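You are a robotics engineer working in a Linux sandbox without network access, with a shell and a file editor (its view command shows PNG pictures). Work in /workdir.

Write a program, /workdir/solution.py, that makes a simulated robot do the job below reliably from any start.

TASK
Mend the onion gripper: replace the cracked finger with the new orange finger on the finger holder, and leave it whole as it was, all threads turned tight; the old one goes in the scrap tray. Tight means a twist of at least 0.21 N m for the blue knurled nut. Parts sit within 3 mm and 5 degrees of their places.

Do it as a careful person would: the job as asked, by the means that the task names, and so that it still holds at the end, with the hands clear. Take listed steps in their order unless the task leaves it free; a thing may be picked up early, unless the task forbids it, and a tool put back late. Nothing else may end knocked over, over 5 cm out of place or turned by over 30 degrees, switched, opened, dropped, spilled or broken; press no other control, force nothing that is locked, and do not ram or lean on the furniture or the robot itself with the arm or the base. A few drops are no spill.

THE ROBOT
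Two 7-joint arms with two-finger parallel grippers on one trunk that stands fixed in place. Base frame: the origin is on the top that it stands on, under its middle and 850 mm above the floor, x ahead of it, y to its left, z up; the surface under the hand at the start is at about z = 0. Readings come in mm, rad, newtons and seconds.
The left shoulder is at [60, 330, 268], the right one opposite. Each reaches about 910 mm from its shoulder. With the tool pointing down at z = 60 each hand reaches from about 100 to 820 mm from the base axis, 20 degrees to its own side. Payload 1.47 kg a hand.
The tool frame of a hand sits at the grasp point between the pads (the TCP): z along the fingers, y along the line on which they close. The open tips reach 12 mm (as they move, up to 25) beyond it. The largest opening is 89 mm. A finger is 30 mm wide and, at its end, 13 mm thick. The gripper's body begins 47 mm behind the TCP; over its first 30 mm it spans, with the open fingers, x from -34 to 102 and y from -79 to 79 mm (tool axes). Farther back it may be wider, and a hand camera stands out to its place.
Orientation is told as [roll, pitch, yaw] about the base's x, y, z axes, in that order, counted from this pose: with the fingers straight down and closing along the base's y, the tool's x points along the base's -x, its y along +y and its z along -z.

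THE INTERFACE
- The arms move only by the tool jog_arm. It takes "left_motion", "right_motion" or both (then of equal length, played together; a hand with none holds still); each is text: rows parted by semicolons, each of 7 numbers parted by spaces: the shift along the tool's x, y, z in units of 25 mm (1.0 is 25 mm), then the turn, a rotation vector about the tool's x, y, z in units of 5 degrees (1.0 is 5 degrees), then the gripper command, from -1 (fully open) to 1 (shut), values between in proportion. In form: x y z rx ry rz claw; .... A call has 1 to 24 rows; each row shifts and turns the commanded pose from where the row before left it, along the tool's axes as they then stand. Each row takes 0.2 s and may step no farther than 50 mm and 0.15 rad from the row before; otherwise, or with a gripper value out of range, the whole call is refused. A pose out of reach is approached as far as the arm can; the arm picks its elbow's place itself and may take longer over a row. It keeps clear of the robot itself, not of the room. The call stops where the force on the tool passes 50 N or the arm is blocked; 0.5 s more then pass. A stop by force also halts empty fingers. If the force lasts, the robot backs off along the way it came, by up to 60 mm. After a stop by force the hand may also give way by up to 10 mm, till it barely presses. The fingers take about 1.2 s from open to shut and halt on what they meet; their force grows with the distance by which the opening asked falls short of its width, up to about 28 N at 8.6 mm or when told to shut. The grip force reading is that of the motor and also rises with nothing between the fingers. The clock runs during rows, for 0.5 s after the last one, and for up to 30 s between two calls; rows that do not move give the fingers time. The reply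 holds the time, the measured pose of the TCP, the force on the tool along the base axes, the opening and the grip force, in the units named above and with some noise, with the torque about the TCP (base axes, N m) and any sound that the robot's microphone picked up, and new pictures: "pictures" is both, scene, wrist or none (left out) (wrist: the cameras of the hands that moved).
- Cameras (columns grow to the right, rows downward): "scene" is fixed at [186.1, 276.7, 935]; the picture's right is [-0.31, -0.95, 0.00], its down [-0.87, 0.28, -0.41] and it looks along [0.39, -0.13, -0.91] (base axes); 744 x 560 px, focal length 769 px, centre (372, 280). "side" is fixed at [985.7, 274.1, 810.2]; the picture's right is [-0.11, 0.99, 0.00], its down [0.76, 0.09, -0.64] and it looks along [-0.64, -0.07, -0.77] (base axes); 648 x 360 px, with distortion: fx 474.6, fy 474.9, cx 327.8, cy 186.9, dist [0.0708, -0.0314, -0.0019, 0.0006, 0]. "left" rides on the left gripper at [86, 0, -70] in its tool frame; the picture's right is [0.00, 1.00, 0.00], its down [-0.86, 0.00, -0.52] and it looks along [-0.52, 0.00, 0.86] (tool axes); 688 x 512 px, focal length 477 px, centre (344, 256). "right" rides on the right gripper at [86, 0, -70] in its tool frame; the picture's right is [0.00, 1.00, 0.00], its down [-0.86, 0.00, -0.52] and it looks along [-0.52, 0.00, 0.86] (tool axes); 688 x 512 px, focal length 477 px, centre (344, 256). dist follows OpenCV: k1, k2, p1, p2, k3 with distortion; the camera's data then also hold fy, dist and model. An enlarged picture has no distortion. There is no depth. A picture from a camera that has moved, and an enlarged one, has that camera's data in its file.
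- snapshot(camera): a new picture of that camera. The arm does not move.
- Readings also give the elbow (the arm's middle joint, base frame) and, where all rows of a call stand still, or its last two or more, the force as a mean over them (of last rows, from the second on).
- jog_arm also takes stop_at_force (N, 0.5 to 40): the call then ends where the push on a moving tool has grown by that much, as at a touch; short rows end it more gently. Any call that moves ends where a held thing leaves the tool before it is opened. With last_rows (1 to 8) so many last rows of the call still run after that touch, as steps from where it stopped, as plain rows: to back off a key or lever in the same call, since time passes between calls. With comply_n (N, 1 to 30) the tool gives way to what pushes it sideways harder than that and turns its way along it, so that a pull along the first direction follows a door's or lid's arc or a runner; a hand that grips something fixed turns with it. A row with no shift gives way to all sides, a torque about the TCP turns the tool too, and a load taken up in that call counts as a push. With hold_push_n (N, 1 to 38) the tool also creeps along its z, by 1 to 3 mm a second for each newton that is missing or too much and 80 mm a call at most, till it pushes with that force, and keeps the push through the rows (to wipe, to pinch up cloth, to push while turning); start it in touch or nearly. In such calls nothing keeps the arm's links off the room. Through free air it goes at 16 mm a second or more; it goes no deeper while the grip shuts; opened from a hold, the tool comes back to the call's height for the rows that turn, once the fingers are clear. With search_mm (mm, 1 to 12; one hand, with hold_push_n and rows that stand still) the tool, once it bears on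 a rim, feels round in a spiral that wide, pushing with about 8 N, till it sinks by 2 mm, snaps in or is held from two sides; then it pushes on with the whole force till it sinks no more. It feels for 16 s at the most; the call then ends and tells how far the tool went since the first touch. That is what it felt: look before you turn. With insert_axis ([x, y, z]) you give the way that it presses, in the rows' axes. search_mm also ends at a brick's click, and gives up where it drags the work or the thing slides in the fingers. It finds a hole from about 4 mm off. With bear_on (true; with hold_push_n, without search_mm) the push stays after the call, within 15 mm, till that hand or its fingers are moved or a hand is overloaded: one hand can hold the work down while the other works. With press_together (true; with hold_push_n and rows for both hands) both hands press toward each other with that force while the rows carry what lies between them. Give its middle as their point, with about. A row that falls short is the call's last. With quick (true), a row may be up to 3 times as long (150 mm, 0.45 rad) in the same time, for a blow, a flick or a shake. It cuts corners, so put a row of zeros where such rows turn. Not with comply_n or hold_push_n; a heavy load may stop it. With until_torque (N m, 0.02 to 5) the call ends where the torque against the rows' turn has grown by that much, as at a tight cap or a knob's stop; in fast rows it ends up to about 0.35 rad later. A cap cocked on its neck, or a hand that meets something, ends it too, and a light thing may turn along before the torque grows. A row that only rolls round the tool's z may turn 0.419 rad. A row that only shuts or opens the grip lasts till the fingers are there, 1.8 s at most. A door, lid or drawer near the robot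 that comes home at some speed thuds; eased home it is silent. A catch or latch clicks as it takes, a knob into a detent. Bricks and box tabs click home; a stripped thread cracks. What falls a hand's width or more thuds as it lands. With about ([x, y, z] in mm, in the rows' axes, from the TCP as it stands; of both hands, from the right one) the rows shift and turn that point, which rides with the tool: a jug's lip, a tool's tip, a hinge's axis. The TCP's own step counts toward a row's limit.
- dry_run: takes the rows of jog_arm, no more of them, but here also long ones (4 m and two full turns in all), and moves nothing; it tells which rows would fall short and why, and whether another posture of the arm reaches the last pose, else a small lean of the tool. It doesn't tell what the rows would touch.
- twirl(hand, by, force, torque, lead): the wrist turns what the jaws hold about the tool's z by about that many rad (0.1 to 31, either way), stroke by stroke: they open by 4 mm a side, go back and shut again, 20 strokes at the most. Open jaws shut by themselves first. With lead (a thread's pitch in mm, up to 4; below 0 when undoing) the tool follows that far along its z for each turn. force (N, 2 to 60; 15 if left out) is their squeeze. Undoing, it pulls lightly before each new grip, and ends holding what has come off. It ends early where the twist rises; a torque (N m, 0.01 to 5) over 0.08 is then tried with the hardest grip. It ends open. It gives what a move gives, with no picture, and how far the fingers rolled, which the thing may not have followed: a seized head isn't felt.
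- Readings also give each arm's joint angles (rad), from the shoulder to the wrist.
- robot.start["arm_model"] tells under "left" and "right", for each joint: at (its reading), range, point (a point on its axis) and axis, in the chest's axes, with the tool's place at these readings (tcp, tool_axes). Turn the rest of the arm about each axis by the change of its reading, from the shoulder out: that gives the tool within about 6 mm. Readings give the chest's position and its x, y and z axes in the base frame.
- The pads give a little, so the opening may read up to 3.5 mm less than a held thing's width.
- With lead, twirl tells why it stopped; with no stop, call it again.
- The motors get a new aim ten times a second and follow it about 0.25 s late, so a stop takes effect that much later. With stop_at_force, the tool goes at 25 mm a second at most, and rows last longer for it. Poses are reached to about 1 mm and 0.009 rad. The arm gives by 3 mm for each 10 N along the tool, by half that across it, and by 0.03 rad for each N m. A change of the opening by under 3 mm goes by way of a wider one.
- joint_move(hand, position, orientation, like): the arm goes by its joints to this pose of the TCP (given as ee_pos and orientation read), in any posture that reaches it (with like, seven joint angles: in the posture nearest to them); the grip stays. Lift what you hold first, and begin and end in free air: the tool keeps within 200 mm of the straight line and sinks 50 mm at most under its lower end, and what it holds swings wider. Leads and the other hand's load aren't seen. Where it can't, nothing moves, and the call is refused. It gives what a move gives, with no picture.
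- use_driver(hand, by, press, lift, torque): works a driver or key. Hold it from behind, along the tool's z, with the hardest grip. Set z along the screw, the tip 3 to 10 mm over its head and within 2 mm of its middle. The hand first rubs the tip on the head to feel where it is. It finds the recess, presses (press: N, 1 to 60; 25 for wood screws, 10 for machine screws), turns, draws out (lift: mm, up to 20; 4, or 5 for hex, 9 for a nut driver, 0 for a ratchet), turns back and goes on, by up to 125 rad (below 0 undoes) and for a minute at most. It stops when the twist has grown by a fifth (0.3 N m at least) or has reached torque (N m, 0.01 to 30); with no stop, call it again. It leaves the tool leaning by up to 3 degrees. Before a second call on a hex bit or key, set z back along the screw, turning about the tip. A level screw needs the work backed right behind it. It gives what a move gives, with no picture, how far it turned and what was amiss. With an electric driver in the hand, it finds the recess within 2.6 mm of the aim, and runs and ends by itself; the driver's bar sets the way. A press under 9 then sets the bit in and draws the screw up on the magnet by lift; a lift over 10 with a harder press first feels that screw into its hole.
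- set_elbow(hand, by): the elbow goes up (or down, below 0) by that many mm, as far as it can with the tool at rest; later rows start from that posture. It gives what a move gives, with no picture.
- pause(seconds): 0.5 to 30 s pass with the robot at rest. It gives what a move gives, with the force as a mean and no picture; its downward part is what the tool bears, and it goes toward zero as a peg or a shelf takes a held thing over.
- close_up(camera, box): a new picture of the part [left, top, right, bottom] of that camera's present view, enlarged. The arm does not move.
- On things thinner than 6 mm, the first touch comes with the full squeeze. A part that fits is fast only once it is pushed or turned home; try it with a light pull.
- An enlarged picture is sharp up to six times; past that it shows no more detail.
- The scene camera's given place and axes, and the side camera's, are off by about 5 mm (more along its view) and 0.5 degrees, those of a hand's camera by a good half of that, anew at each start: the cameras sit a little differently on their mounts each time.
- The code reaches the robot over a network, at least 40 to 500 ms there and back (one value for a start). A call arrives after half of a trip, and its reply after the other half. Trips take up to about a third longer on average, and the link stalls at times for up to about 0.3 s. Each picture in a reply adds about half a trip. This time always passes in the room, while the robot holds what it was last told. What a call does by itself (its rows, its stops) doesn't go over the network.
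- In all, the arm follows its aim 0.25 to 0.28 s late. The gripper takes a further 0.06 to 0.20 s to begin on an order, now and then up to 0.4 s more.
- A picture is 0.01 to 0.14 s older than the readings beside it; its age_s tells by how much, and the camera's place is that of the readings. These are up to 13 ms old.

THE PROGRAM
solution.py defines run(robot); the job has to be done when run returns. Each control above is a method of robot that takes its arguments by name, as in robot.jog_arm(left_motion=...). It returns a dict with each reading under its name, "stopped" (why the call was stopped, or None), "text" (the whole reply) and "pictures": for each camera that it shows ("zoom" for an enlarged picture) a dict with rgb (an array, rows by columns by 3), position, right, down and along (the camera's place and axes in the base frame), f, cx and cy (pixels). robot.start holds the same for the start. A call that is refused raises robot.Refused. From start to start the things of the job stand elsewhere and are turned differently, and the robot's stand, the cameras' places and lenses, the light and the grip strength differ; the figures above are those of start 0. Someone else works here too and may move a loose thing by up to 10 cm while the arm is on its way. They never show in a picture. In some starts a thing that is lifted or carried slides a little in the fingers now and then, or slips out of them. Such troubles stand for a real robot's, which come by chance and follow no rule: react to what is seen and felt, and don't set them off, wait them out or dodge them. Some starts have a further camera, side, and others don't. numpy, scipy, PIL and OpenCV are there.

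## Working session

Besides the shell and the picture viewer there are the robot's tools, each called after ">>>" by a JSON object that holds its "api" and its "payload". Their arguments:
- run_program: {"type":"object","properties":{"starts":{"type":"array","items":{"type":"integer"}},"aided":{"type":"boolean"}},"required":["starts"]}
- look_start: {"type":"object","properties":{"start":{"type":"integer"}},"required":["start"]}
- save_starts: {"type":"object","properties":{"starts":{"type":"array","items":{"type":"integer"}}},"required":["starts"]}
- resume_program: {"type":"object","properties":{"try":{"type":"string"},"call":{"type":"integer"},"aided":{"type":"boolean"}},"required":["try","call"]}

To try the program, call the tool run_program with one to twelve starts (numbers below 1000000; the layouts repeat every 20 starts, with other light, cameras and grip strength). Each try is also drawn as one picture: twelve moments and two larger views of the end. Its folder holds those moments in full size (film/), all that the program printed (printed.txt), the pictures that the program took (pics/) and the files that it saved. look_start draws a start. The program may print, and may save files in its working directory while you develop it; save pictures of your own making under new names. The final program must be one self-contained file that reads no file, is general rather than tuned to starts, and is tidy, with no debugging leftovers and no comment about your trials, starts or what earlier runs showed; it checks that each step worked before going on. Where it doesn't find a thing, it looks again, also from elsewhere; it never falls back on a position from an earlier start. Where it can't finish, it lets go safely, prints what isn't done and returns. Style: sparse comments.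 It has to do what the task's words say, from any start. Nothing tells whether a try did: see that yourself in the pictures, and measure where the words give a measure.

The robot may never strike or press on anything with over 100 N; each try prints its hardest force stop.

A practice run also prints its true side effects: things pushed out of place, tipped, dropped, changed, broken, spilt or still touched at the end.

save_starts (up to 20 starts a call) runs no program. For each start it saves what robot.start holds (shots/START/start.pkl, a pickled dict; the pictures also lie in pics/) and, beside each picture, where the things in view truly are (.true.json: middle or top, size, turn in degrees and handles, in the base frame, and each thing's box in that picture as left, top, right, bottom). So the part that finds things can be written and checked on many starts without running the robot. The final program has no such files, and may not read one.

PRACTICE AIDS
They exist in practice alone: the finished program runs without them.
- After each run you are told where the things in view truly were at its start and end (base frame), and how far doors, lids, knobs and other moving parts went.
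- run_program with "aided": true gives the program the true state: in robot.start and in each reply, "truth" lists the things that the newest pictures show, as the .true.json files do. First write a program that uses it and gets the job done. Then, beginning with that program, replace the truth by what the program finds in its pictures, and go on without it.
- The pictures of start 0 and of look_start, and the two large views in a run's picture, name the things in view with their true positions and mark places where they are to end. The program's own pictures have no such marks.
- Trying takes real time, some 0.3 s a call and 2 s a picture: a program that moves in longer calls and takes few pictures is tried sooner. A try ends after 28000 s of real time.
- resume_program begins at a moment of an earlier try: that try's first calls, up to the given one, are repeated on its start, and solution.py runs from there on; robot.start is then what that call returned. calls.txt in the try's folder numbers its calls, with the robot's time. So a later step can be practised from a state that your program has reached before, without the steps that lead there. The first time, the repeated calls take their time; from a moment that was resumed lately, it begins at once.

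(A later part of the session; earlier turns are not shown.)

>>> {"api": "run_program", "payload": {"starts": [22,25,28,30,33,34,35,37,39,47], "aided": true}}

```text
start 22: the program ran to its end; ended at 29 s after 20 calls; force stops 0; side effects: none; picture: runs/007_start22/film.png
truly, at the start (base frame, mm): onion gripper middle [480.0, 361.0, 77.0], turned -177.0 degrees; orange finger middle [481.0, 345.0, 76.0], turned -177.0 degrees; orange finger middle [513.0, 381.0, 76.0], turned -87.0 degrees; orange finger middle [445.0, 377.0, 76.0], turned -87.0 degrees; orange finger middle [583.0, 193.0, 62.0], turned 51.0 degrees; round cover middle [479.0, 379.0, 132.0], turned -177.0 degrees; blue knurled nut middle [479.0, 379.0, 149.0], turned -177.0 degrees; cracked finger middle [477.0, 412.0, 76.0], turned -177.0 degrees; grip scrap top [620.0, 353.0, 4.0], turned 95.0 degrees; onion middle [266.0, 496.0, 36.0], turned 0.0 degrees; onion middle [258.0, 417.0, 31.0], turned 0.0 degrees; onion middle [250.0, 20.0, 31.0], turned 0.0 degrees; onion middle [124.0, 510.0, 33.0], turned 0.0 degrees; scrap tray middle [620.0, 353.0, 13.0], turned 95.0 degrees
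truly, at the end (base frame, mm): onion gripper middle [480.0, 361.0, 77.0], turned -177.0 degrees; orange finger middle [481.0, 345.0, 76.0], turned -177.0 degrees; orange finger middle [513.0, 381.0, 76.0], turned -87.0 degrees; orange finger middle [583.0, 193.0, 62.0], turned 51.0 degrees; round cover middle [479.0, 379.0, 132.0], turned -177.0 degrees; blue knurled nut middle [479.0, 379.0, 149.0], turned -177.0 degrees; cracked finger middle [477.0, 412.0, 76.0], turned -177.0 degrees; grip scrap top [620.0, 353.0, 4.0], turned 95.0 degrees; finger holder middle [583.0, 193.0, 47.0], turned 51.0 degrees; scrap tray middle [620.0, 353.0, 13.0], turned 95.0 degrees; onion middle [240.0, -310.0, 36.0], turned 0.0 degrees; onion middle [250.0, 20.0, 31.0], turned 0.0 degrees; onion middle [258.0, 417.0, 31.0], turned 0.0 degrees
goto [ 380. -330.  380.] -40 3.2 [382.1, -331.2, 380.5] [  0.1   0.  -39.8] F [1.0, -0.5, 0.3] T [0.0, 0.03, -0.01] w 88.9 0.0 j7 -2.253 ["right joints allow a turn about the tool's z of: [6.283, -2.094]"]
goto [479. 409. 340.] -83 6.0 [478.9, 408.5, 338.5] [  0.    0.2 -83.4] F [0.5, 0.1, 0.4] T [0.02, -0.01, 0.01] w 88.7 0.0 j7 1.464 
{"left joints allow a turn about the tool's z of": [4.538, -1.571]}
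goto [479. 379. 215.] -83 7.4 [478.7, 379.2, 215.3] [  0.    0.2 -83.2] F [-0.2, -0.9, 1.2] T [0.01, 0.03, 0.03] w 88.7 0.1 j7 1.536 
goto [509. 379. 260.] -173 10.6 [508.4, 379.0, 258.5] [-1.000e-01  0.000e+00 -1.734e+02] F [0.0, -0.4, 0.4] T [-0.02, 0.01, 0.01] w 88.7 0.0 j7 -0.007 
goto [479. 379. 200.] -263 13.9 [478.8, 378.7, 200.7] [ 0.2 -0.1 96.7] F [0.5, 0.3, 0.3] T [-0.01, 0.02, 0.0] w 88.7 0.1 j7 -1.58 
goto [479. 379. 171.] -323 16.2 [478.0, 379.6, 171.1] [ 0.2  0.  36.8] F [-0.8, -0.3, -0.1] T [-0.03, 0.0, -0.01] w 50.1 0.2 j7 -2.616 
{"left joints allow a turn about the tool's z of": [0.349, -5.76]}
every row is in reach
goto [479. 379. 230.] -323 17.5 [478.7, 379.5, 231.6] [ 0.2 -0.1 36.7] F [-0.4, -0.1, -0.2] T [-0.01, 0.0, 0.01] w 50.1 0.0 j7 -2.618 
goto [479. 159. 340.] -112 24.1 [478.0, 159.7, 340.5] [   0.     0.2 -112.2] F [0.2, 0.3, -0.9] T [0.0, -0.02, -0.01] w 88.7 0.0 j7 1.517 
goto [583. 193. 220.] -219 27.8 [584.2, 194.0, 220.9] [ 1.000e-01 -1.000e-01  1.409e+02] F [0.5, -0.7, -0.2] T [0.03, 0.04, 0.01] w 50.1 0.0 j7 -0.272 
goto [583. 193. 165.] -219 29.0 [581.6, 194.6, 165.5] [-1.000e-01  0.000e+00  1.409e+02] F [-0.3, -0.8, 0.3] T [-0.02, 0.01, -0.02] w 50.1 0.0 j7 -0.241

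start 25: the program ran to its end; ended at 29 s after 20 calls; force stops 0; side effects: none; picture: runs/007_start25/film.png
truly, at the start (base frame, mm): onion gripper middle [573.0, 380.0, 77.0], turned 177.0 degrees; orange finger middle [572.0, 363.0, 76.0], turned 177.0 degrees; orange finger middle [608.0, 395.0, 76.0], turned -93.0 degrees; orange finger middle [540.0, 399.0, 76.0], turned -93.0 degrees; orange finger middle [518.0, 140.0, 62.0], turned 69.0 degrees; round cover middle [574.0, 397.0, 132.0], turned 177.0 degrees; blue knurled nut middle [574.0, 397.0, 149.0], turned 177.0 degrees; cracked finger middle [576.0, 431.0, 76.0], turned 177.0 degrees; grip scrap top [640.0, 142.0, 4.0], turned 84.0 degrees; finger holder middle [518.0, 140.0, 47.0], turned 69.0 degrees; onion middle [250.0, 20.0, 31.0], turned 0.0 degrees; onion middle [266.0, 496.0, 36.0], turned 0.0 degrees; onion middle [258.0, 417.0, 31.0], turned 0.0 degrees; scrap tray middle [640.0, 142.0, 13.0], turned 84.0 degrees
truly, at the end (base frame, mm): onion gripper middle [573.0, 380.0, 77.0], turned 177.0 degrees; orange finger middle [572.0, 363.0, 76.0], turned 177.0 degrees; orange finger middle [608.0, 395.0, 76.0], turned -93.0 degrees; orange finger middle [518.0, 140.0, 62.0], turned 69.0 degrees; round cover middle [574.0, 397.0, 132.0], turned 177.0 degrees; blue knurled nut middle [574.0, 397.0, 149.0], turned 177.0 degrees; cracked finger middle [576.0, 431.0, 76.0], turned 177.0 degrees; grip scrap top [640.0, 142.0, 4.0], turned 84.0 degrees; finger holder middle [518.0, 140.0, 47.0], turned 69.0 degrees; scrap tray middle [640.0, 142.0, 13.0], turned 84.0 degrees; onion middle [250.0, 20.0, 31.0], turned 0.0 degrees; onion middle [240.0, -310.0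, 36.0], turned 0.0 degrees; onion middle [258.0, 417.0, 31.0], turned 0.0 degrees
goto [ 380. -330.  380.] -40 3.4 [380.7, -329.4, 380.0] [  0.1   0.  -40.1] F [-1.0, 0.5, 0.2] T [0.01, 0.02, -0.04] w 88.7 0.0 j7 -2.272 ["right joints allow a turn about the tool's z of: [6.283, -2.094]"]
goto [574. 427. 340.] -83 6.3 [574.2, 426.8, 340.2] [  0.   -0.1 -82.6] F [0.3, -0.6, 0.2] T [-0.02, 0.01, -0.01] w 88.9 0.0 j7 1.602 
{"left joints allow a turn about the tool's z of": [5.236, -1.396]}
goto [574. 397. 215.] -83 7.6 [575.4, 397.8, 215.9] [  0.   -0.1 -82.4] F [0.1, -0.6, 0.0] T [-0.02, 0.05, 0.0] w 88.9 0.1 j7 1.691 
goto [604. 397. 260.] -173 10.8 [603.5, 397.2, 260.4] [ 1.000e-01  1.000e-01 -1.726e+02] F [0.6, -0.4, 0.4] T [0.0, 0.03, -0.02] w 88.9 0.0 j7 0.22 
goto [574. 397. 200.] -263 14.0 [573.9, 396.7, 200.8] [-0.2 -0.1 97.1] F [-0.5, 0.5, -0.6] T [0.02, -0.02, -0.02] w 88.9 0.0 j7 -1.229 
goto [574. 397. 171.] -323 16.5 [573.7, 397.5, 172.0] [ 0.  -0.1 37.2] F [-0.1, 0.2, -0.2] T [-0.05, -0.02, 0.0] w 49.7 0.0 j7 -2.124 
{"left joints allow a turn about the tool's z of": [1.047, -5.585]}
every row is in reach
goto [574. 397. 230.] -323 17.8 [573.8, 397.3, 231.7] [-0.1 -0.2 37.2] F [0.1, 0.3, -0.6] T [-0.04, 0.02, -0.02] w 49.7 0.1 j7 -2.171 
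goto [574. 177. 340.] -107 24.4 [572.9, 177.1, 342.2] [ 1.000e-01 -2.000e-01 -1.066e+02] F [-0.3, -0.5, -0.1] T [-0.02, -0.03, -0.01] w 89.1 0.1 j7 1.716 
goto [518. 140. 220.] -201 27.6 [517.4, 140.3, 221.2] [ -0.2  -0.2 158.9] F [-0.5, -0.2, -0.1] T [0.01, -0.02, 0.04] w 50.0 0.0 j7 0.206 
goto [518. 140. 165.] -201 28.8 [517.0, 139.5, 167.2] [ -0.2  -0.3 159. ] F [1.0, 0.3, -0.6] T [0.0, 0.0, 0.02] w 50.0 0.1 j7 0.281

start 28: the program ran to its end; ended at 30 s after 20 calls; force stops 0; side effects: none; picture: runs/007_start28/film.png
truly, at the start (base frame, mm): onion gripper middle [557.0, 364.0, 77.0], turned 162.0 degrees; orange finger middle [552.0, 348.0, 76.0], turned 162.0 degrees; orange finger middle [595.0, 370.0, 76.0], turned -108.0 degrees; orange finger middle [531.0, 392.0, 76.0], turned -108.0 degrees; orange finger middle [575.0, 233.0, 62.0], turned 92.0 degrees; round cover middle [563.0, 381.0, 132.0], turned 162.0 degrees; blue knurled nut middle [563.0, 381.0, 149.0], turned 162.0 degrees; cracked finger middle [574.0, 413.0, 76.0], turned 162.0 degrees; grip scrap top [599.0, 104.0, 4.0], turned 64.0 degrees; onion middle [266.0, 496.0, 36.0], turned 0.0 degrees; onion middle [250.0, 20.0, 31.0], turned 0.0 degrees; onion middle [258.0, 417.0, 31.0], turned 0.0 degrees; onion middle [124.0, 510.0, 33.0], turned 0.0 degrees
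truly, at the end (base frame, mm): onion gripper middle [557.0, 364.0, 77.0], turned 162.0 degrees; orange finger middle [552.0, 348.0, 76.0], turned 162.0 degrees; orange finger middle [595.0, 370.0, 76.0], turned -108.0 degrees; orange finger middle [575.0, 233.0, 62.0], turned 92.0 degrees; round cover middle [563.0, 381.0, 132.0], turned 162.0 degrees; blue knurled nut middle [563.0, 381.0, 149.0], turned 162.0 degrees; cracked finger middle [574.0, 413.0, 76.0], turned 162.0 degrees; grip scrap top [599.0, 104.0, 4.0], turned 64.0 degrees; finger holder middle [575.0, 233.0, 47.0], turned 92.0 degrees; scrap tray middle [599.0, 104.0, 13.0], turned 64.0 degrees; onion middle [240.0, -310.0, 36.0], turned 0.0 degrees; onion middle [258.0, 417.0, 31.0], turned 0.0 degrees; onion middle [250.0, 20.0, 31.0], turned 0.0 degrees; onion middle [266.0, 496.0, 36.0], turned 0.0 degrees
goto [ 380. -330.  380.] -40 2.8 [380.1, -329.6, 379.1] [ -0.1   0.  -40. ] F [0.3, -0.4, 0.3] T [0.02, 0.01, -0.04] w 88.9 0.1 j7 -2.243 ["right joints allow a turn about the tool's z of: [6.283, -2.094]"]
goto [563. 411. 340.] -84 5.9 [561.8, 409.9, 339.5] [  0.2  -0.1 -84.3] F [0.2, -0.2, -0.4] T [0.02, -0.01, -0.01] w 89.0 0.2 j7 1.539 
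{"left joints allow a turn about the tool's z of": [4.538, -1.396]}
goto [563. 381. 215.] -84 7.6 [562.0, 382.6, 215.8] [  0.2  -0.1 -84.2] F [1.0, -0.3, 0.3] T [-0.01, 0.08, 0.0] w 89.0 0.1 j7 1.606 
goto [593. 381. 260.] -174 10.9 [593.9, 379.8, 259.9] [-2.000e-01  1.000e-01 -1.741e+02] F [-0.3, -1.2, 0.1] T [-0.02, -0.03, 0.02] w 89.0 0.1 j7 0.096 
goto [563. 381. 200.] -264 14.3 [562.6, 380.3, 202.3] [ 0.1 -0.1 95.4] F [-0.5, -0.1, 0.5] T [-0.01, 0.04, -0.02] w 89.0 0.1 j7 -1.489 
goto [563. 381. 171.] -324 16.9 [562.7, 379.9, 172.6] [ 0.   0.  35.6] F [-0.4, 0.4, -0.1] T [-0.03, -0.01, -0.01] w 49.9 0.1 j7 -2.477 
{"left joints allow a turn about the tool's z of": [1.047, -5.585]}
every row is in reach
goto [563. 381. 230.] -324 18.6 [561.9, 379.5, 231.6] [ 0.  -0.2 35.7] F [0.3, 0.3, 0.7] T [0.03, -0.03, 0.02] w 49.9 0.1 j7 -2.527 
goto [563. 161. 340.] -109 25.4 [564.7, 160.6, 339.8] [ 0.000e+00  1.000e-01 -1.085e+02] F [0.5, -0.3, -0.2] T [-0.02, 0.0, 0.04] w 88.7 0.0 j7 1.67 
goto [575. 233. 220.] -178 28.2 [576.0, 232.8, 222.2] [ 1.000e-01 -2.000e-01 -1.779e+02] F [0.0, 0.2, -0.1] T [-0.03, 0.02, 0.03] w 50.1 0.1 j7 0.353 
goto [575. 233. 165.] -178 29.7 [576.6, 233.1, 165.1] [ 1.000e-01 -2.000e-01 -1.777e+02] F [0.0, -0.1, -0.1] T [0.03, 0.02, 0.03] w 50.1 0.0 j7 0.394

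start 30: the program ran to its end; ended at 30 s after 20 calls; force stops 0; side effects: none; picture: runs/007_start30/film.png
truly, at the start (base frame, mm): onion gripper middle [595.0, 353.0, 77.0], turned 175.0 degrees; orange finger middle [593.0, 336.0, 76.0], turned 175.0 degrees; orange finger middle [630.0, 367.0, 76.0], turned -95.0 degrees; orange finger middle [562.0, 373.0, 76.0], turned -95.0 degrees; orange finger middle [465.0, 262.0, 62.0], turned 100.0 degrees; round cover middle [596.0, 371.0, 132.0], turned 174.0 degrees; blue knurled nut middle [596.0, 370.0, 149.0], turned 175.0 degrees; cracked finger middle [599.0, 404.0, 76.0], turned 175.0 degrees; grip scrap top [538.0, 34.0, 4.0], turned 128.0 degrees; onion middle [266.0, 496.0, 36.0], turned 0.0 degrees; onion middle [250.0, 20.0, 31.0], turned 0.0 degrees; onion middle [258.0, 417.0, 31.0], turned 0.0 degrees; scrap tray middle [538.0, 34.0, 13.0], turned 128.0 degrees; finger holder middle [465.0, 262.0, 47.0], turned 100.0 degrees; onion middle [124.0, 510.0, 33.0], turned 0.0 degrees
truly, at the end (base frame, mm): onion gripper middle [595.0, 353.0, 77.0], turned 175.0 degrees; orange finger middle [593.0, 336.0, 76.0], turned 175.0 degrees; orange finger middle [630.0, 367.0, 76.0], turned -95.0 degrees; orange finger middle [562.0, 373.0, 76.0], turned -95.0 degrees; orange finger middle [465.0, 262.0, 62.0], turned 100.0 degrees; round cover middle [596.0, 371.0, 132.0], turned 174.0 degrees; blue knurled nut middle [596.0, 370.0, 149.0], turned 175.0 degrees; cracked finger middle [599.0, 404.0, 76.0], turned 175.0 degrees; grip scrap top [538.0, 34.0, 4.0], turned 128.0 degrees; finger holder middle [465.0, 262.0, 47.0], turned 100.0 degrees; scrap tray middle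 [538.0, 34.0, 13.0], turned 128.0 degrees; onion middle [258.0, 417.0, 31.0], turned 0.0 degrees; onion middle [266.0, 496.0, 36.0], turned 0.0 degrees; onion middle [250.0, 20.0, 31.0], turned 0.0 degrees; onion middle [240.0, -310.0, 36.0], turned 0.0 degrees; onion middle [124.0, 510.0, 33.0], turned 0.0 degrees
goto [ 380. -330.  380.] -40 2.7 [381.8, -330.5, 379.9] [  0.1   0.2 -39.8] F [0.5, -0.4, 0.2] T [0.04, 0.07, 0.02] w 88.4 0.1 j7 -2.278 ["right joints allow a turn about the tool's z of: [6.283, -2.094]"]
goto [596. 400. 340.] -86 5.5 [597.7, 399.6, 339.1] [ -0.2   0.  -85.6] F [0.7, 0.7, 0.3] T [0.03, 0.02, 0.01] w 88.8 0.1 j7 1.653 
{"left joints allow a turn about the tool's z of": [5.061, -1.396]}
goto [596. 370. 215.] -86 7.2 [598.3, 370.2, 214.5] [ -0.2   0.  -85.4] F [0.4, 0.5, 0.1] T [0.01, 0.0, 0.0] w 88.8 0.1 j7 1.744 
goto [626. 370. 260.] -176 10.6 [626.6, 370.4, 260.7] [ 2.000e-01  1.000e-01 -1.757e+02] F [-0.1, 0.0, 0.2] T [0.01, 0.0, 0.04] w 88.8 0.1 j7 0.281 
goto [596. 370. 200.] -266 14.0 [596.2, 369.7, 200.1] [-0.1  0.1 94.1] F [-0.2, 1.0, 0.8] T [-0.04, -0.05, -0.01] w 88.8 0.1 j7 -1.117 
goto [596. 370. 171.] -326 16.6 [596.6, 369.5, 171.7] [-0.1  0.1 34.4] F [0.4, 0.4, 0.1] T [-0.01, 0.01, 0.01] w 50.1 0.1 j7 -2.047 
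{"left joints allow a turn about the tool's z of": [1.047, -5.585]}
every row is in reach
goto [596. 370. 230.] -326 18.2 [596.7, 370.5, 229.7] [-0.1  0.  34.4] F [1.2, 0.4, 0.0] T [0.0, -0.02, -0.03] w 50.1 0.0 j7 -2.086 
goto [596. 150. 340.] -109 25.2 [596.9, 149.7, 340.0] [ 1.000e-01 -3.000e-01 -1.085e+02] F [-0.2, 0.3, 0.2] T [0.0, 0.02, -0.03] w 88.8 0.0 j7 1.752 
goto [465. 262. 220.] -170 27.9 [465.2, 260.8, 219.5] [ 1.000e-01 -1.000e-01 -1.698e+02] F [0.5, -0.5, -0.2] T [-0.02, 0.0, 0.01] w 49.9 0.0 j7 0.182 
goto [465. 262. 165.] -170 29.3 [466.2, 262.0, 166.0] [ 1.000e-01  0.000e+00 -1.698e+02] F [0.7, -0.2, -0.2] T [-0.02, -0.01, -0.02] w 49.9 0.2 j7 0.227

start 33: the program ran to its end; ended at 32 s after 20 calls; force stops 0; side effects: none; picture: runs/007_start33/film.png
truly, at the start (base frame, mm): onion gripper middle [553.0, 306.0, 77.0], turned -175.0 degrees; orange finger middle [554.0, 290.0, 76.0], turned -175.0 degrees; orange finger middle [585.0, 326.0, 76.0], turned -85.0 degrees; orange finger middle [518.0, 321.0, 76.0], turned -85.0 degrees; orange finger middle [477.0, 58.0, 62.0], turned 77.0 degrees; round cover middle [551.0, 323.0, 132.0], turned -175.0 degrees; blue knurled nut middle [552.0, 324.0, 149.0], turned -175.0 degrees; cracked finger middle [549.0, 357.0, 76.0], turned -175.0 degrees; grip scrap top [582.0, -14.0, 4.0], turned 82.0 degrees; finger holder middle [477.0, 58.0, 47.0], turned 77.0 degrees; onion middle [266.0, 446.0, 36.0], turned 0.0 degrees; scrap tray middle [582.0, -14.0, 13.0], turned 82.0 degrees; onion middle [258.0, 367.0, 31.0], turned 0.0 degrees; onion middle [250.0, -30.0, 31.0], turned 0.0 degrees; onion middle [124.0, 460.0, 33.0], turned 0.0 degrees
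truly, at the end (base frame, mm): onion gripper middle [553.0, 306.0, 77.0], turned -175.0 degrees; orange finger middle [554.0, 290.0, 76.0], turned -175.0 degrees; orange finger middle [585.0, 326.0, 76.0], turned -85.0 degrees; orange finger middle [518.0, 321.0, 76.0], turned -85.0 degrees; orange finger middle [477.0, 58.0, 62.0], turned 77.0 degrees; round cover middle [551.0, 323.0, 132.0], turned -175.0 degrees; blue knurled nut middle [552.0, 324.0, 149.0], turned -175.0 degrees; cracked finger middle [549.0, 357.0, 76.0], turned -175.0 degrees; grip scrap top [582.0, -14.0, 4.0], turned 82.0 degrees; finger holder middle [477.0, 58.0, 47.0], turned 77.0 degrees; scrap tray middle [582.0, -14.0, 13.0], turned 82.0 degrees; onion middle [250.0, -30.0, 31.0], turned 0.0 degrees; onion middle [240.0, -360.0, 36.0], turned 0.0 degrees; onion middle [258.0, 367.0, 31.0], turned 0.0 degrees
goto [ 380. -330.  380.] -40 3.1 [380.7, -329.5, 378.8] [ -0.2   0.  -39.9] F [0.0, -0.8, -0.2] T [-0.03, 0.0, 0.02] w 88.8 0.1 j7 -2.361 ["right joints allow a turn about the tool's z of: [6.283, -2.094]"]
goto [552. 354. 340.] -91 6.2 [553.0, 353.8, 339.9] [ -0.1   0.2 -90.9] F [-0.1, -0.2, 0.4] T [0.01, 0.05, 0.02] w 88.7 0.0 j7 1.527 
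{"left joints allow a turn about the tool's z of": [4.538, -1.396]}
goto [552. 324. 215.] -91 7.9 [552.2, 324.0, 216.0] [ -0.2   0.2 -90.8] F [0.5, 0.1, 0.3] T [-0.01, 0.0, -0.05] w 88.7 0.1 j7 1.607 
goto [582. 324. 260.] -181 11.4 [581.5, 323.2, 261.5] [1.000e-01 1.000e-01 1.793e+02] F [0.2, 0.6, -0.8] T [-0.01, 0.01, -0.04] w 88.7 0.0 j7 0.061 
goto [552. 324. 200.] -271 14.9 [551.8, 322.8, 200.9] [-0.2 -0.1 89. ] F [0.1, 0.8, -0.5] T [0.01, -0.01, 0.0] w 88.7 0.1 j7 -1.508 
goto [552. 324. 171.] -331 17.6 [552.4, 323.2, 172.7] [ 0.1  0.  29.1] F [-0.7, 0.3, 0.6] T [-0.01, -0.02, -0.03] w 50.2 0.0 j7 -2.517 
{"left joints allow a turn about the tool's z of": [1.047, -5.585]}
every row is in reach
goto [552. 324. 230.] -331 19.3 [551.9, 323.0, 230.6] [ 0.1  0.  29.3] F [-0.2, -0.3, 0.7] T [-0.02, -0.01, -0.04] w 50.2 0.0 j7 -2.56 
goto [552. 104. 340.] -115 26.5 [552.6, 104.3, 340.8] [ 0.000e+00  1.000e-01 -1.145e+02] F [0.3, 0.6, 0.1] T [0.04, 0.02, -0.01] w 88.7 0.0 j7 1.679 
goto [477.  58. 220.] -193 29.6 [478.3, 57.0, 220.6] [ -0.2  -0.3 167. ] F [-0.3, 0.3, -0.2] T [-0.01, 0.03, 0.01] w 50.1 0.0 j7 0.45 
goto [477.  58. 165.] -193 31.1 [477.6, 55.5, 165.1] [-1.000e-01  0.000e+00  1.672e+02] F [-0.3, 1.0, 0.0] T [0.03, 0.0, -0.02] w 50.1 0.0 j7 0.508

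start 34: the program ran to its end; ended at 27 s after 19 calls; force stops 0; side effects: none; picture: runs/007_start34/film.png
truly, at the start (base frame, mm): onion gripper middle [229.0, 509.0, 77.0], turned -164.0 degrees; orange finger middle [234.0, 493.0, 76.0], turned -164.0 degrees; orange finger middle [257.0, 535.0, 76.0], turned -74.0 degrees; orange finger middle [192.0, 516.0, 76.0], turned -74.0 degrees; orange finger middle [285.0, 275.0, 62.0], turned 114.0 degrees; round cover middle [224.0, 526.0, 132.0], turned -165.0 degrees; blue knurled nut middle [225.0, 526.0, 149.0], turned -164.0 degrees; cracked finger middle [215.0, 558.0, 76.0], turned -164.0 degrees; grip scrap top [383.0, 272.0, 4.0], turned 86.0 degrees; onion middle [16.0, 646.0, 36.0], turned 0.0 degrees; finger holder middle [285.0, 275.0, 47.0], turned 114.0 degrees; scrap tray middle [383.0, 272.0, 13.0], turned 86.0 degrees; onion middle [8.0, 567.0, 31.0], turned 0.0 degrees; onion middle [-126.0, 660.0, 33.0], turned 0.0 degrees
truly, at the end (base frame, mm): onion gripper middle [229.0, 509.0, 77.0], turned -164.0 degrees; orange finger middle [234.0, 493.0, 76.0], turned -164.0 degrees; orange finger middle [257.0, 535.0, 76.0], turned -74.0 degrees; orange finger middle [192.0, 516.0, 76.0], turned -74.0 degrees; orange finger middle [285.0, 275.0, 62.0], turned 114.0 degrees; round cover middle [224.0, 526.0, 132.0], turned -165.0 degrees; blue knurled nut middle [225.0, 526.0, 149.0], turned -164.0 degrees; cracked finger middle [215.0, 558.0, 76.0], turned -164.0 degrees; grip scrap top [383.0, 272.0, 4.0], turned 86.0 degrees; finger holder middle [285.0, 275.0, 47.0], turned 114.0 degrees; scrap tray middle [383.0, 272.0, 13.0], turned 86.0 degrees; onion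 middle [0.0, 170.0, 31.0], turned 0.0 degrees; onion middle [8.0, 567.0, 31.0], turned 0.0 degrees
goto [ 380. -330.  380.] -40 3.2 [381.1, -329.6, 379.3] [  0.3   0.1 -40.2] F [-0.2, 0.7, 0.0] T [-0.02, 0.01, -0.01] w 88.8 0.1 j7 -2.285 ["right joints allow a turn about the tool's z of: [6.283, -2.094]"]
goto [225. 556. 340.] -40 5.4 [226.1, 554.4, 340.8] [ -0.1   0.1 -40.1] F [0.3, -0.1, -0.4] T [0.0, 0.02, -0.03] w 88.8 0.1 j7 1.382 
{"left joints allow a turn about the tool's z of": [6.109, -2.793]}
goto [225. 526. 215.] -40 6.9 [224.7, 526.6, 211.7] [ -0.2   0.1 -40.1] F [-0.2, 0.0, -0.1] T [0.03, 0.0, 0.02] w 88.8 0.0 j7 1.412 
goto [255. 526. 260.] -130 10.3 [256.3, 526.0, 260.4] [-1.0e-01  2.0e-01 -1.3e+02] F [-0.3, 0.5, 0.5] T [-0.02, 0.01, -0.01] w 88.8 0.2 j7 0.126 
goto [225. 526. 200.] -220 13.8 [225.5, 525.9, 199.7] [  0.2   0.  139.9] F [-0.3, -1.0, -1.2] T [0.02, -0.05, 0.01] w 88.8 0.3 j7 -1.26 
goto [225. 526. 171.] -280 16.4 [225.5, 526.5, 170.8] [ 0.   0.3 80. ] F [-0.1, -0.7, -0.3] T [0.0, 0.03, -0.01] w 49.9 0.1 j7 -2.136 
{"left joints allow a turn about the tool's z of": [1.571, -6.283]}
every row is in reach
goto [225. 526. 230.] -280 17.9 [225.6, 527.5, 230.8] [-0.2 -0.1 79.7] F [0.7, -0.3, 0.5] T [0.0, 0.04, 0.03] w 49.9 0.0 j7 -2.149 
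goto [225. 306. 340.] -98 23.2 [225.4, 306.2, 340.6] [  0.1   0.1 -98. ] F [0.1, 0.0, 0.0] T [-0.02, 0.01, -0.02] w 88.8 0.0 j7 0.742 
goto [285. 275. 220.] -156 25.7 [285.3, 275.8, 221.7] [  -0.3   -0.3 -155.9] F [-1.1, -0.5, -0.2] T [-0.01, 0.01, 0.0] w 50.2 0.0 j7 0.058 
goto [285. 275. 165.] -156 27.1 [285.0, 276.1, 165.5] [  -0.3   -0.2 -155.7] F [0.7, 0.0, 0.1] T [-0.02, 0.01, 0.0] w 50.2 0.1 j7 0.052

start 35: the program ran to its end; ended at 29 s after 20 calls; force stops 0; side effects: none; picture: runs/007_start35/film.png
truly, at the start (base frame, mm): onion gripper middle [558.0, 349.0, 77.0], turned -178.0 degrees; orange finger middle [559.0, 333.0, 76.0], turned -178.0 degrees; orange finger middle [592.0, 368.0, 76.0], turned -88.0 degrees; orange finger middle [524.0, 365.0, 76.0], turned -88.0 degrees; orange finger middle [436.0, 257.0, 62.0], turned 88.0 degrees; round cover middle [557.0, 367.0, 132.0], turned -178.0 degrees; blue knurled nut middle [558.0, 367.0, 149.0], turned -178.0 degrees; cracked finger middle [556.0, 400.0, 76.0], turned -178.0 degrees; grip scrap top [512.0, 110.0, 4.0], turned -6.0 degrees; scrap tray middle [512.0, 110.0, 13.0], turned -6.0 degrees; onion middle [266.0, 496.0, 36.0], turned 0.0 degrees; onion middle [250.0, 20.0, 31.0], turned 0.0 degrees; onion middle [258.0, 417.0, 31.0], turned 0.0 degrees; finger holder middle [436.0, 257.0, 47.0], turned 88.0 degrees
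truly, at the end (base frame, mm): onion gripper middle [558.0, 349.0, 77.0], turned -178.0 degrees; orange finger middle [559.0, 333.0, 76.0], turned -178.0 degrees; orange finger middle [592.0, 368.0, 76.0], turned -88.0 degrees; orange finger middle [524.0, 365.0, 76.0], turned -88.0 degrees; orange finger middle [436.0, 257.0, 62.0], turned 88.0 degrees; round cover middle [557.0, 367.0, 132.0], turned -178.0 degrees; blue knurled nut middle [558.0, 367.0, 149.0], turned -178.0 degrees; cracked finger middle [556.0, 400.0, 76.0], turned -178.0 degrees; grip scrap top [512.0, 110.0, 4.0], turned -6.0 degrees; finger holder middle [436.0, 257.0, 47.0], turned 88.0 degrees; scrap tray middle [512.0, 110.0, 13.0], turned -6.0 degrees; onion middle [258.0, 417.0, 31.0], turned 0.0 degrees; onion middle [266.0, 496.0, 36.0], turned 0.0 degrees; onion middle [250.0, 20.0, 31.0], turned 0.0 degrees; onion middle [240.0, -310.0, 36.0], turned 0.0 degrees; onion middle [124.0, 510.0, 33.0], turned 0.0 degrees
goto [ 380. -330.  380.] -40 2.5 [379.6, -331.0, 380.0] [  0.1   0.2 -40. ] F [0.1, 0.0, -0.7] T [-0.04, 0.01, 0.02] w 88.5 0.0 j7 -2.354 ["right joints allow a turn about the tool's z of: [6.283, -2.094]"]
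goto [558. 397. 340.] -86 5.4 [559.7, 398.5, 341.2] [ -0.1   0.2 -85.6] F [0.0, -0.1, 0.2] T [0.07, 0.05, 0.01] w 88.9 0.1 j7 1.555 
{"left joints allow a turn about the tool's z of": [4.538, -1.396]}
goto [558. 367. 215.] -86 7.0 [556.4, 366.6, 216.9] [ -0.2   0.1 -86. ] F [0.4, -0.7, -0.3] T [0.0, 0.02, 0.01] w 88.9 0.1 j7 1.625 
goto [588. 367. 260.] -176 10.4 [588.5, 367.2, 260.6] [ 1.000e-01  1.000e-01 -1.758e+02] F [-0.1, 0.0, -0.5] T [-0.02, 0.03, 0.01] w 88.9 0.0 j7 0.12 
goto [558. 367. 200.] -266 13.8 [557.5, 365.7, 200.4] [ 0.1 -0.1 94.2] F [0.3, 0.7, 0.3] T [-0.02, 0.0, -0.01] w 88.9 0.1 j7 -1.436 
goto [558. 367. 171.] -326 16.3 [558.4, 367.0, 171.8] [ 0.  -0.2 34.2] F [-0.2, 0.1, -1.0] T [0.04, 0.02, 0.01] w 50.0 0.0 j7 -2.386 
{"left joints allow a turn about the tool's z of": [1.047, -5.585]}
every row is in reach
goto [558. 367. 230.] -326 17.9 [557.9, 366.9, 230.9] [ 0.  -0.1 34.3] F [0.0, 0.2, -0.2] T [0.03, 0.0, 0.01] w 50.0 0.0 j7 -2.464 
goto [558. 147. 340.] -110 24.8 [557.3, 147.4, 341.1] [ 1.000e-01  0.000e+00 -1.102e+02] F [-1.1, -0.4, 0.9] T [0.0, -0.02, -0.02] w 88.8 0.1 j7 1.695 
goto [436. 257. 220.] -182 27.6 [435.5, 257.5, 221.3] [ 1.000e-01 -2.000e-01  1.776e+02] F [-0.5, 0.1, -0.3] T [0.0, -0.01, -0.01] w 49.7 0.1 j7 -0.04 
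goto [436. 257. 165.] -182 29.0 [435.5, 257.2, 167.4] [  0.   -0.2 177.8] F [-0.4, 0.6, 0.2] T [0.02, -0.01, 0.01] w 49.7 0.1 j7 -0.009

start 37: the program ran to its end; ended at 34 s after 21 calls; force stops 0; side effects: none; picture: runs/007_start37/film.png
truly, at the start (base frame, mm): onion gripper middle [584.0, 300.0, 77.0], turned 177.0 degrees; orange finger middle [583.0, 283.0, 76.0], turned 177.0 degrees; orange finger middle [619.0, 315.0, 76.0], turned -93.0 degrees; orange finger middle [551.0, 319.0, 76.0], turned -93.0 degrees; orange finger middle [525.0, 102.0, 62.0], turned 102.0 degrees; round cover middle [585.0, 317.0, 132.0], turned 177.0 degrees; blue knurled nut middle [585.0, 317.0, 149.0], turned 177.0 degrees; cracked finger middle [587.0, 351.0, 76.0], turned 177.0 degrees; grip scrap top [629.0, 126.0, 4.0], turned 88.0 degrees; onion middle [258.0, 367.0, 31.0], turned 0.0 degrees; onion middle [250.0, -30.0, 31.0], turned 0.0 degrees; onion middle [266.0, 446.0, 36.0], turned 0.0 degrees; finger holder middle [525.0, 102.0, 47.0], turned 102.0 degrees
truly, at the end (base frame, mm): onion gripper middle [584.0, 300.0, 77.0], turned 177.0 degrees; orange finger middle [583.0, 283.0, 76.0], turned 177.0 degrees; orange finger middle [619.0, 315.0, 76.0], turned -93.0 degrees; orange finger middle [551.0, 319.0, 76.0], turned -93.0 degrees; orange finger middle [525.0, 102.0, 62.0], turned 102.0 degrees; round cover middle [585.0, 317.0, 132.0], turned 177.0 degrees; blue knurled nut middle [585.0, 317.0, 149.0], turned 177.0 degrees; cracked finger middle [587.0, 351.0, 76.0], turned 177.0 degrees; grip scrap top [629.0, 126.0, 4.0], turned 88.0 degrees; finger holder middle [525.0, 102.0, 47.0], turned 102.0 degrees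; scrap tray middle [629.0, 126.0, 13.0], turned 88.0 degrees; onion middle [250.0, -30.0, 31.0], turned 0.0 degrees; onion middle [240.0, -360.0, 36.0], turned 0.0 degrees; onion middle [258.0, 367.0, 31.0], turned 0.0 degrees
goto [ 380. -330.  380.] -40 2.6 [380.1, -332.9, 379.0] [  0.2   0.2 -39.9] F [-0.6, 0.3, 0.4] T [0.0, -0.02, 0.01] w 88.8 0.2 j7 -2.262 ["right joints allow a turn about the tool's z of: [6.283, -2.094]"]
goto [585. 347. 340.] -91 10.8 [585.4, 347.5, 338.3] [  0.   -0.1 -91.4] F [0.8, -0.6, -0.5] T [-0.02, 0.02, 0.0] w 89.0 0.1 j7 1.478 
{"left joints allow a turn about the tool's z of": [4.538, -1.571]}
goto [585. 317. 215.] -91 12.3 [582.6, 316.6, 215.7] [ -0.1  -0.1 -91.4] F [-0.1, -0.5, -0.2] T [-0.02, 0.01, -0.01] w 89.0 0.2 j7 1.532 
goto [615. 317. 260.] -181 15.7 [615.4, 316.8, 260.2] [0.000e+00 1.000e-01 1.784e+02] F [1.1, 1.0, 0.0] T [-0.01, 0.02, -0.01] w 89.0 0.1 j7 -0.024 
goto [585. 317. 200.] -271 19.1 [584.5, 316.7, 199.6] [ 0.1 -0.1 88.6] F [0.1, -0.1, 0.0] T [-0.03, -0.02, 0.0] w 89.0 0.0 j7 -1.56 
goto [585. 317. 171.] -331 21.7 [584.5, 316.7, 171.0] [ 0.2  0.  28.7] F [-0.4, 0.5, 0.1] T [-0.05, 0.0, 0.02] w 49.9 0.1 j7 -2.594 
{"left joints allow a turn about the tool's z of": [0.524, -5.76]}
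every row is in reach
goto [585. 317. 230.] -331 23.2 [585.7, 316.0, 231.4] [ 0.2  0.  28.7] F [0.2, -0.7, -0.7] T [0.0, 0.01, 0.03] w 49.9 0.0 j7 -2.599 
goto [585.  97. 340.] -114 30.2 [584.4, 96.6, 341.2] [-1.000e-01  0.000e+00 -1.137e+02] F [0.0, -0.6, -0.3] T [-0.02, 0.02, 0.02] w 89.0 0.1 j7 1.562 
goto [525. 102. 220.] -168 32.6 [526.0, 103.5, 220.5] [-1.000e-01  0.000e+00 -1.677e+02] F [-0.4, 0.3, -0.1] T [0.02, 0.0, 0.0] w 49.8 0.0 j7 0.674 
goto [525. 102. 165.] -168 33.9 [526.5, 102.3, 164.5] [  -0.2    0.  -167.6] F [0.0, -0.1, 0.1] T [-0.01, -0.02, -0.02] w 49.8 0.1 j7 0.681

start 39: the program ran to its end; ended at 28 s after 20 calls; force stops 0; side effects: none; picture: runs/007_start39/film.png
truly, at the start (base frame, mm): onion gripper middle [422.0, 357.0, 77.0], turned -169.0 degrees; orange finger middle [425.0, 341.0, 76.0], turned -169.0 degrees; orange finger middle [452.0, 381.0, 76.0], turned -79.0 degrees; orange finger middle [385.0, 368.0, 76.0], turned -79.0 degrees; orange finger middle [449.0, 221.0, 62.0], turned 104.0 degrees; round cover middle [418.0, 375.0, 132.0], turned -170.0 degrees; blue knurled nut middle [418.0, 375.0, 149.0], turned -169.0 degrees; cracked finger middle [412.0, 408.0, 76.0], turned -169.0 degrees; grip scrap top [561.0, 5.0, 4.0], turned 119.0 degrees; finger holder middle [449.0, 221.0, 47.0], turned 104.0 degrees; onion middle [200.0, 20.0, 31.0], turned 0.0 degrees; scrap tray middle [561.0, 5.0, 13.0], turned 119.0 degrees; onion middle [216.0, 496.0, 36.0], turned 0.0 degrees; onion middle [208.0, 417.0, 31.0], turned 0.0 degrees
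truly, at the end (base frame, mm): onion gripper middle [422.0, 357.0, 77.0], turned -169.0 degrees; orange finger middle [425.0, 341.0, 76.0], turned -169.0 degrees; orange finger middle [452.0, 381.0, 76.0], turned -79.0 degrees; orange finger middle [385.0, 368.0, 76.0], turned -79.0 degrees; orange finger middle [449.0, 221.0, 62.0], turned 104.0 degrees; round cover middle [418.0, 375.0, 132.0], turned -170.0 degrees; blue knurled nut middle [418.0, 375.0, 149.0], turned -169.0 degrees; cracked finger middle [412.0, 408.0, 76.0], turned -169.0 degrees; grip scrap top [561.0, 5.0, 4.0], turned 119.0 degrees; finger holder middle [449.0, 221.0, 47.0], turned 104.0 degrees; scrap tray middle [561.0, 5.0, 13.0], turned 119.0 degrees; onion middle [208.0, 417.0, 31.0], turned 0.0 degrees; onion middle [216.0, 496.0, 36.0], turned 0.0 degrees; onion middle [190.0, -310.0, 36.0], turned 0.0 degrees
goto [ 380. -330.  380.] -40 2.9 [379.2, -329.1, 381.3] [  0.2  -0.1 -40.1] F [0.3, 0.0, 0.0] T [0.0, 0.04, 0.01] w 88.7 0.0 j7 -2.262 ["right joints allow a turn about the tool's z of: [6.283, -2.094]"]
goto [418. 405. 340.] -83 5.8 [419.3, 405.9, 339.5] [  0.1   0.3 -83. ] F [0.3, -0.4, -0.1] T [0.02, 0.01, 0.0] w 88.6 0.0 j7 1.269 
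{"left joints allow a turn about the tool's z of": [4.538, -2.793]}
goto [418. 375. 215.] -83 7.2 [420.4, 374.0, 214.1] [ -0.1   0.2 -82.9] F [0.0, -0.4, 0.0] T [0.01, 0.02, -0.01] w 88.6 0.0 j7 1.325 
goto [448. 375. 260.] -173 10.6 [447.5, 375.5, 260.6] [-2.000e-01  1.000e-01 -1.731e+02] F [0.3, -0.5, -0.3] T [-0.04, -0.03, 0.04] w 88.6 0.0 j7 -0.105 
goto [418. 375. 200.] -263 13.8 [418.3, 375.7, 199.8] [ 0.  -0.2 97.1] F [0.1, 0.0, 0.3] T [0.03, 0.04, 0.02] w 88.6 0.1 j7 -1.632 
goto [418. 375. 171.] -323 16.3 [417.8, 374.5, 171.9] [ 0.1  0.  37.2] F [-0.5, -0.9, 0.9] T [-0.02, 0.01, -0.04] w 50.0 0.0 j7 -2.635 
{"left joints allow a turn about the tool's z of": [0.524, -6.283]}
every row is in reach
goto [418. 375. 230.] -323 17.8 [419.0, 374.4, 231.2] [ 0.1 -0.1 37.2] F [-0.2, 0.0, -0.3] T [-0.05, -0.02, 0.0] w 50.0 0.1 j7 -2.632 
goto [418. 155. 340.] -116 24.3 [418.8, 155.1, 340.2] [-1.000e-01  1.000e-01 -1.161e+02] F [0.2, 0.5, -0.6] T [0.01, 0.04, 0.02] w 88.9 0.1 j7 1.155 
goto [449. 221. 220.] -166 26.6 [447.0, 221.7, 220.3] [-1.000e-01 -1.000e-01 -1.661e+02] F [0.1, 0.0, -0.1] T [0.01, 0.0, 0.01] w 50.3 0.0 j7 0.279 
goto [449. 221. 165.] -166 27.9 [447.6, 220.7, 163.7] [-1.000e-01 -2.000e-01 -1.659e+02] F [0.6, 0.6, 0.0] T [0.01, 0.01, 0.03] w 50.3 0.1 j7 0.325

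start 47: the program ran to its end; ended at 27 s after 20 calls; force stops 0; side effects: none; picture: runs/007_start47/film.png
truly, at the start (base frame, mm): onion gripper middle [514.0, 364.0, 77.0], turned 164.0 degrees; orange finger middle [510.0, 348.0, 76.0], turned 164.0 degrees; orange finger middle [552.0, 371.0, 76.0], turned -106.0 degrees; orange finger middle [486.0, 390.0, 76.0], turned -106.0 degrees; orange finger middle [511.0, 122.0, 62.0], turned 130.0 degrees; round cover middle [519.0, 381.0, 132.0], turned 164.0 degrees; blue knurled nut middle [519.0, 381.0, 149.0], turned 164.0 degrees; cracked finger middle [528.0, 413.0, 76.0], turned 164.0 degrees; grip scrap top [615.0, 29.0, 4.0], turned 97.0 degrees; onion middle [266.0, 496.0, 36.0], turned 0.0 degrees; onion middle [258.0, 417.0, 31.0], turned 0.0 degrees; onion middle [250.0, 20.0, 31.0], turned 0.0 degrees; finger holder middle [511.0, 122.0, 47.0], turned 130.0 degrees; scrap tray middle [615.0, 29.0, 13.0], turned 97.0 degrees; onion middle [124.0, 510.0, 33.0], turned 0.0 degrees
truly, at the end (base frame, mm): onion gripper middle [514.0, 364.0, 77.0], turned 164.0 degrees; orange finger middle [510.0, 348.0, 76.0], turned 164.0 degrees; orange finger middle [552.0, 371.0, 76.0], turned -106.0 degrees; orange finger middle [486.0, 390.0, 76.0], turned -106.0 degrees; orange finger middle [511.0, 122.0, 62.0], turned 130.0 degrees; round cover middle [519.0, 381.0, 132.0], turned 164.0 degrees; blue knurled nut middle [519.0, 381.0, 149.0], turned 164.0 degrees; cracked finger middle [528.0, 413.0, 76.0], turned 164.0 degrees; grip scrap top [615.0, 29.0, 4.0], turned 97.0 degrees; finger holder middle [511.0, 122.0, 47.0], turned 130.0 degrees; scrap tray middle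 [615.0, 29.0, 13.0], turned 97.0 degrees; onion middle [250.0, 20.0, 31.0], turned 0.0 degrees; onion middle [240.0, -310.0, 36.0], turned 0.0 degrees; onion middle [258.0, 417.0, 31.0], turned 0.0 degrees
goto [ 380. -330.  380.] -40 3.1 [381.9, -329.9, 378.4] [  0.1   0.  -39.9] F [0.4, -0.5, 0.0] T [0.01, 0.02, 0.01] w 88.6 0.2 j7 -2.293 ["right joints allow a turn about the tool's z of: [6.283, -2.094]"]
goto [519. 411. 340.] -84 5.9 [518.4, 409.2, 339.9] [  0.1   0.  -83.9] F [1.0, 0.3, -0.4] T [0.01, 0.04, -0.01] w 88.7 0.0 j7 1.485 
{"left joints allow a turn about the tool's z of": [4.538, -1.571]}
goto [519. 381. 215.] -84 7.3 [516.8, 380.8, 214.8] [  0.    0.  -83.7] F [-0.2, -0.2, -0.1] T [-0.03, 0.0, -0.01] w 88.7 0.0 j7 1.562 
goto [549. 381. 260.] -174 10.5 [549.0, 380.9, 260.7] [ 1.00e-01  1.00e-01 -1.74e+02] F [-0.3, 0.4, -0.8] T [0.04, -0.01, 0.04] w 88.7 0.1 j7 0.024 
goto [519. 381. 200.] -264 13.7 [519.5, 381.7, 200.1] [ 0.1  0.1 95.9] F [-0.2, 0.5, 0.9] T [-0.01, -0.01, 0.0] w 88.7 0.1 j7 -1.578 
goto [519. 381. 171.] -324 16.1 [519.3, 381.6, 172.0] [-0.1 -0.2 36.1] F [-0.4, 0.2, -0.5] T [0.0, -0.01, 0.0] w 50.0 0.1 j7 -2.604 
{"left joints allow a turn about the tool's z of": [0.349, -5.585]}
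every row is in reach
goto [519. 381. 230.] -324 17.4 [519.5, 381.7, 230.7] [-0.1 -0.1 36.3] F [0.9, 1.3, 0.8] T [0.03, 0.01, 0.01] w 50.0 0.0 j7 -2.634 
goto [519. 161. 340.] -110 24.1 [518.9, 161.3, 342.3] [   0.    -0.2 -110.1] F [0.5, 0.0, 0.2] T [-0.01, -0.01, -0.04] w 89.0 0.1 j7 1.593 
goto [511. 122. 220.] -140 25.7 [509.2, 121.6, 220.6] [  -0.3    0.  -140.1] F [-0.1, -0.3, -0.1] T [0.02, 0.01, 0.01] w 49.7 0.1 j7 1.206 
goto [511. 122. 165.] -140 26.9 [511.3, 122.2, 166.4] [  -0.3    0.  -140. ] F [-0.8, -1.1, 0.4] T [0.01, -0.02, -0.03] w 49.7 0.0 j7 1.251
```

```bash
cd /workdir; ls runs; for s in 34 39 33; do cat runs/*start$s/printed.txt | cut -c1-330 | sed 's/F \[.*j7/j7/'; done
```

```text
002_start3
003_start3
004_start3
005_start3
006_start3
007_start22
007_start25
007_start28
007_start30
007_start33
007_start34
007_start35
007_start37
007_start39
007_start47
goto [ 380. -330.  380.] -40 3.2 [381.1, -329.6, 379.3] [  0.3   0.1 -40.2] j7 -2.285 ["right joints allow a turn about the tool's z of: [6.283, -2.094]"]
goto [225. 556. 340.] -40 5.4 [226.1, 554.4, 340.8] [ -0.1   0.1 -40.1] j7 1.382 
{"left joints allow a turn about the tool's z of": [6.109, -2.793]}
goto [225. 526. 215.] -40 6.9 [224.7, 526.6, 211.7] [ -0.2   0.1 -40.1] j7 1.412 
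goto [255. 526. 260.] -130 10.3 [256.3, 526.0, 260.4] [-1.0e-01  2.0e-01 -1.3e+02] j7 0.126 
goto [225. 526. 200.] -220 13.8 [225.5, 525.9, 199.7] [  0.2   0.  139.9] j7 -1.26 
goto [225. 526. 171.] -280 16.4 [225.5, 526.5, 170.8] [ 0.   0.3 80. ] j7 -2.136 
{"left joints allow a turn about the tool's z of": [1.571, -6.283]}
every row is in reach
goto [225. 526. 230.] -280 17.9 [225.6, 527.5, 230.8] [-0.2 -0.1 79.7] j7 -2.149 
goto [225. 306. 340.] -98 23.2 [225.4, 306.2, 340.6] [  0.1   0.1 -98. ] j7 0.742 
goto [285. 275. 220.] -156 25.7 [285.3, 275.8, 221.7] [  -0.3   -0.3 -155.9] j7 0.058 
goto [285. 275. 165.] -156 27.1 [285.0, 276.1, 165.5] [  -0.3   -0.2 -155.7] j7 0.052 
goto [ 380. -330.  380.] -40 2.9 [379.2, -329.1, 381.3] [  0.2  -0.1 -40.1] j7 -2.262 ["right joints allow a turn about the tool's z of: [6.283, -2.094]"]
goto [418. 405. 340.] -83 5.8 [419.3, 405.9, 339.5] [  0.1   0.3 -83. ] j7 1.269 
{"left joints allow a turn about the tool's z of": [4.538, -2.793]}
goto [418. 375. 215.] -83 7.2 [420.4, 374.0, 214.1] [ -0.1   0.2 -82.9] j7 1.325 
goto [448. 375. 260.] -173 10.6 [447.5, 375.5, 260.6] [-2.000e-01  1.000e-01 -1.731e+02] j7 -0.105 
goto [418. 375. 200.] -263 13.8 [418.3, 375.7, 199.8] [ 0.  -0.2 97.1] j7 -1.632 
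goto [418. 375. 171.] -323 16.3 [417.8, 374.5, 171.9] [ 0.1  0.  37.2] j7 -2.635 
{"left joints allow a turn about the tool's z of": [0.524, -6.283]}
every row is in reach
goto [418. 375. 230.] -323 17.8 [419.0, 374.4, 231.2] [ 0.1 -0.1 37.2] j7 -2.632 
goto [418. 155. 340.] -116 24.3 [418.8, 155.1, 340.2] [-1.000e-01  1.000e-01 -1.161e+02] j7 1.155 
goto [449. 221. 220.] -166 26.6 [447.0, 221.7, 220.3] [-1.000e-01 -1.000e-01 -1.661e+02] j7 0.279 
goto [449. 221. 165.] -166 27.9 [447.6, 220.7, 163.7] [-1.000e-01 -2.000e-01 -1.659e+02] j7 0.325 
goto [ 380. -330.  380.] -40 3.1 [380.7, -329.5, 378.8] [ -0.2   0.  -39.9] j7 -2.361 ["right joints allow a turn about the tool's z of: [6.283, -2.094]"]
goto [552. 354. 340.] -91 6.2 [553.0, 353.8, 339.9] [ -0.1   0.2 -90.9] j7 1.527 
{"left joints allow a turn about the tool's z of": [4.538, -1.396]}
goto [552. 324. 215.] -91 7.9 [552.2, 324.0, 216.0] [ -0.2   0.2 -90.8] j7 1.607 
goto [582. 324. 260.] -181 11.4 [581.5, 323.2, 261.5] [1.000e-01 1.000e-01 1.793e+02] j7 0.061 
goto [552. 324. 200.] -271 14.9 [551.8, 322.8, 200.9] [-0.2 -0.1 89. ] j7 -1.508 
goto [552. 324. 171.] -331 17.6 [552.4, 323.2, 172.7] [ 0.1  0.  29.1] j7 -2.517 
{"left joints allow a turn about the tool's z of": [1.047, -5.585]}
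every row is in reach
goto [552. 324. 230.] -331 19.3 [551.9, 323.0, 230.6] [ 0.1  0.  29.3] j7 -2.56 
goto [552. 104. 340.] -115 26.5 [552.6, 104.3, 340.8] [ 0.000e+00  1.000e-01 -1.145e+02] j7 1.679 
goto [477.  58. 220.] -193 29.6 [478.3, 57.0, 220.6] [ -0.2  -0.3 167. ] j7 0.45 
goto [477.  58. 165.] -193 31.1 [477.6, 55.5, 165.1] [-1.000e-01  0.000e+00  1.672e+02] j7 0.508 
```

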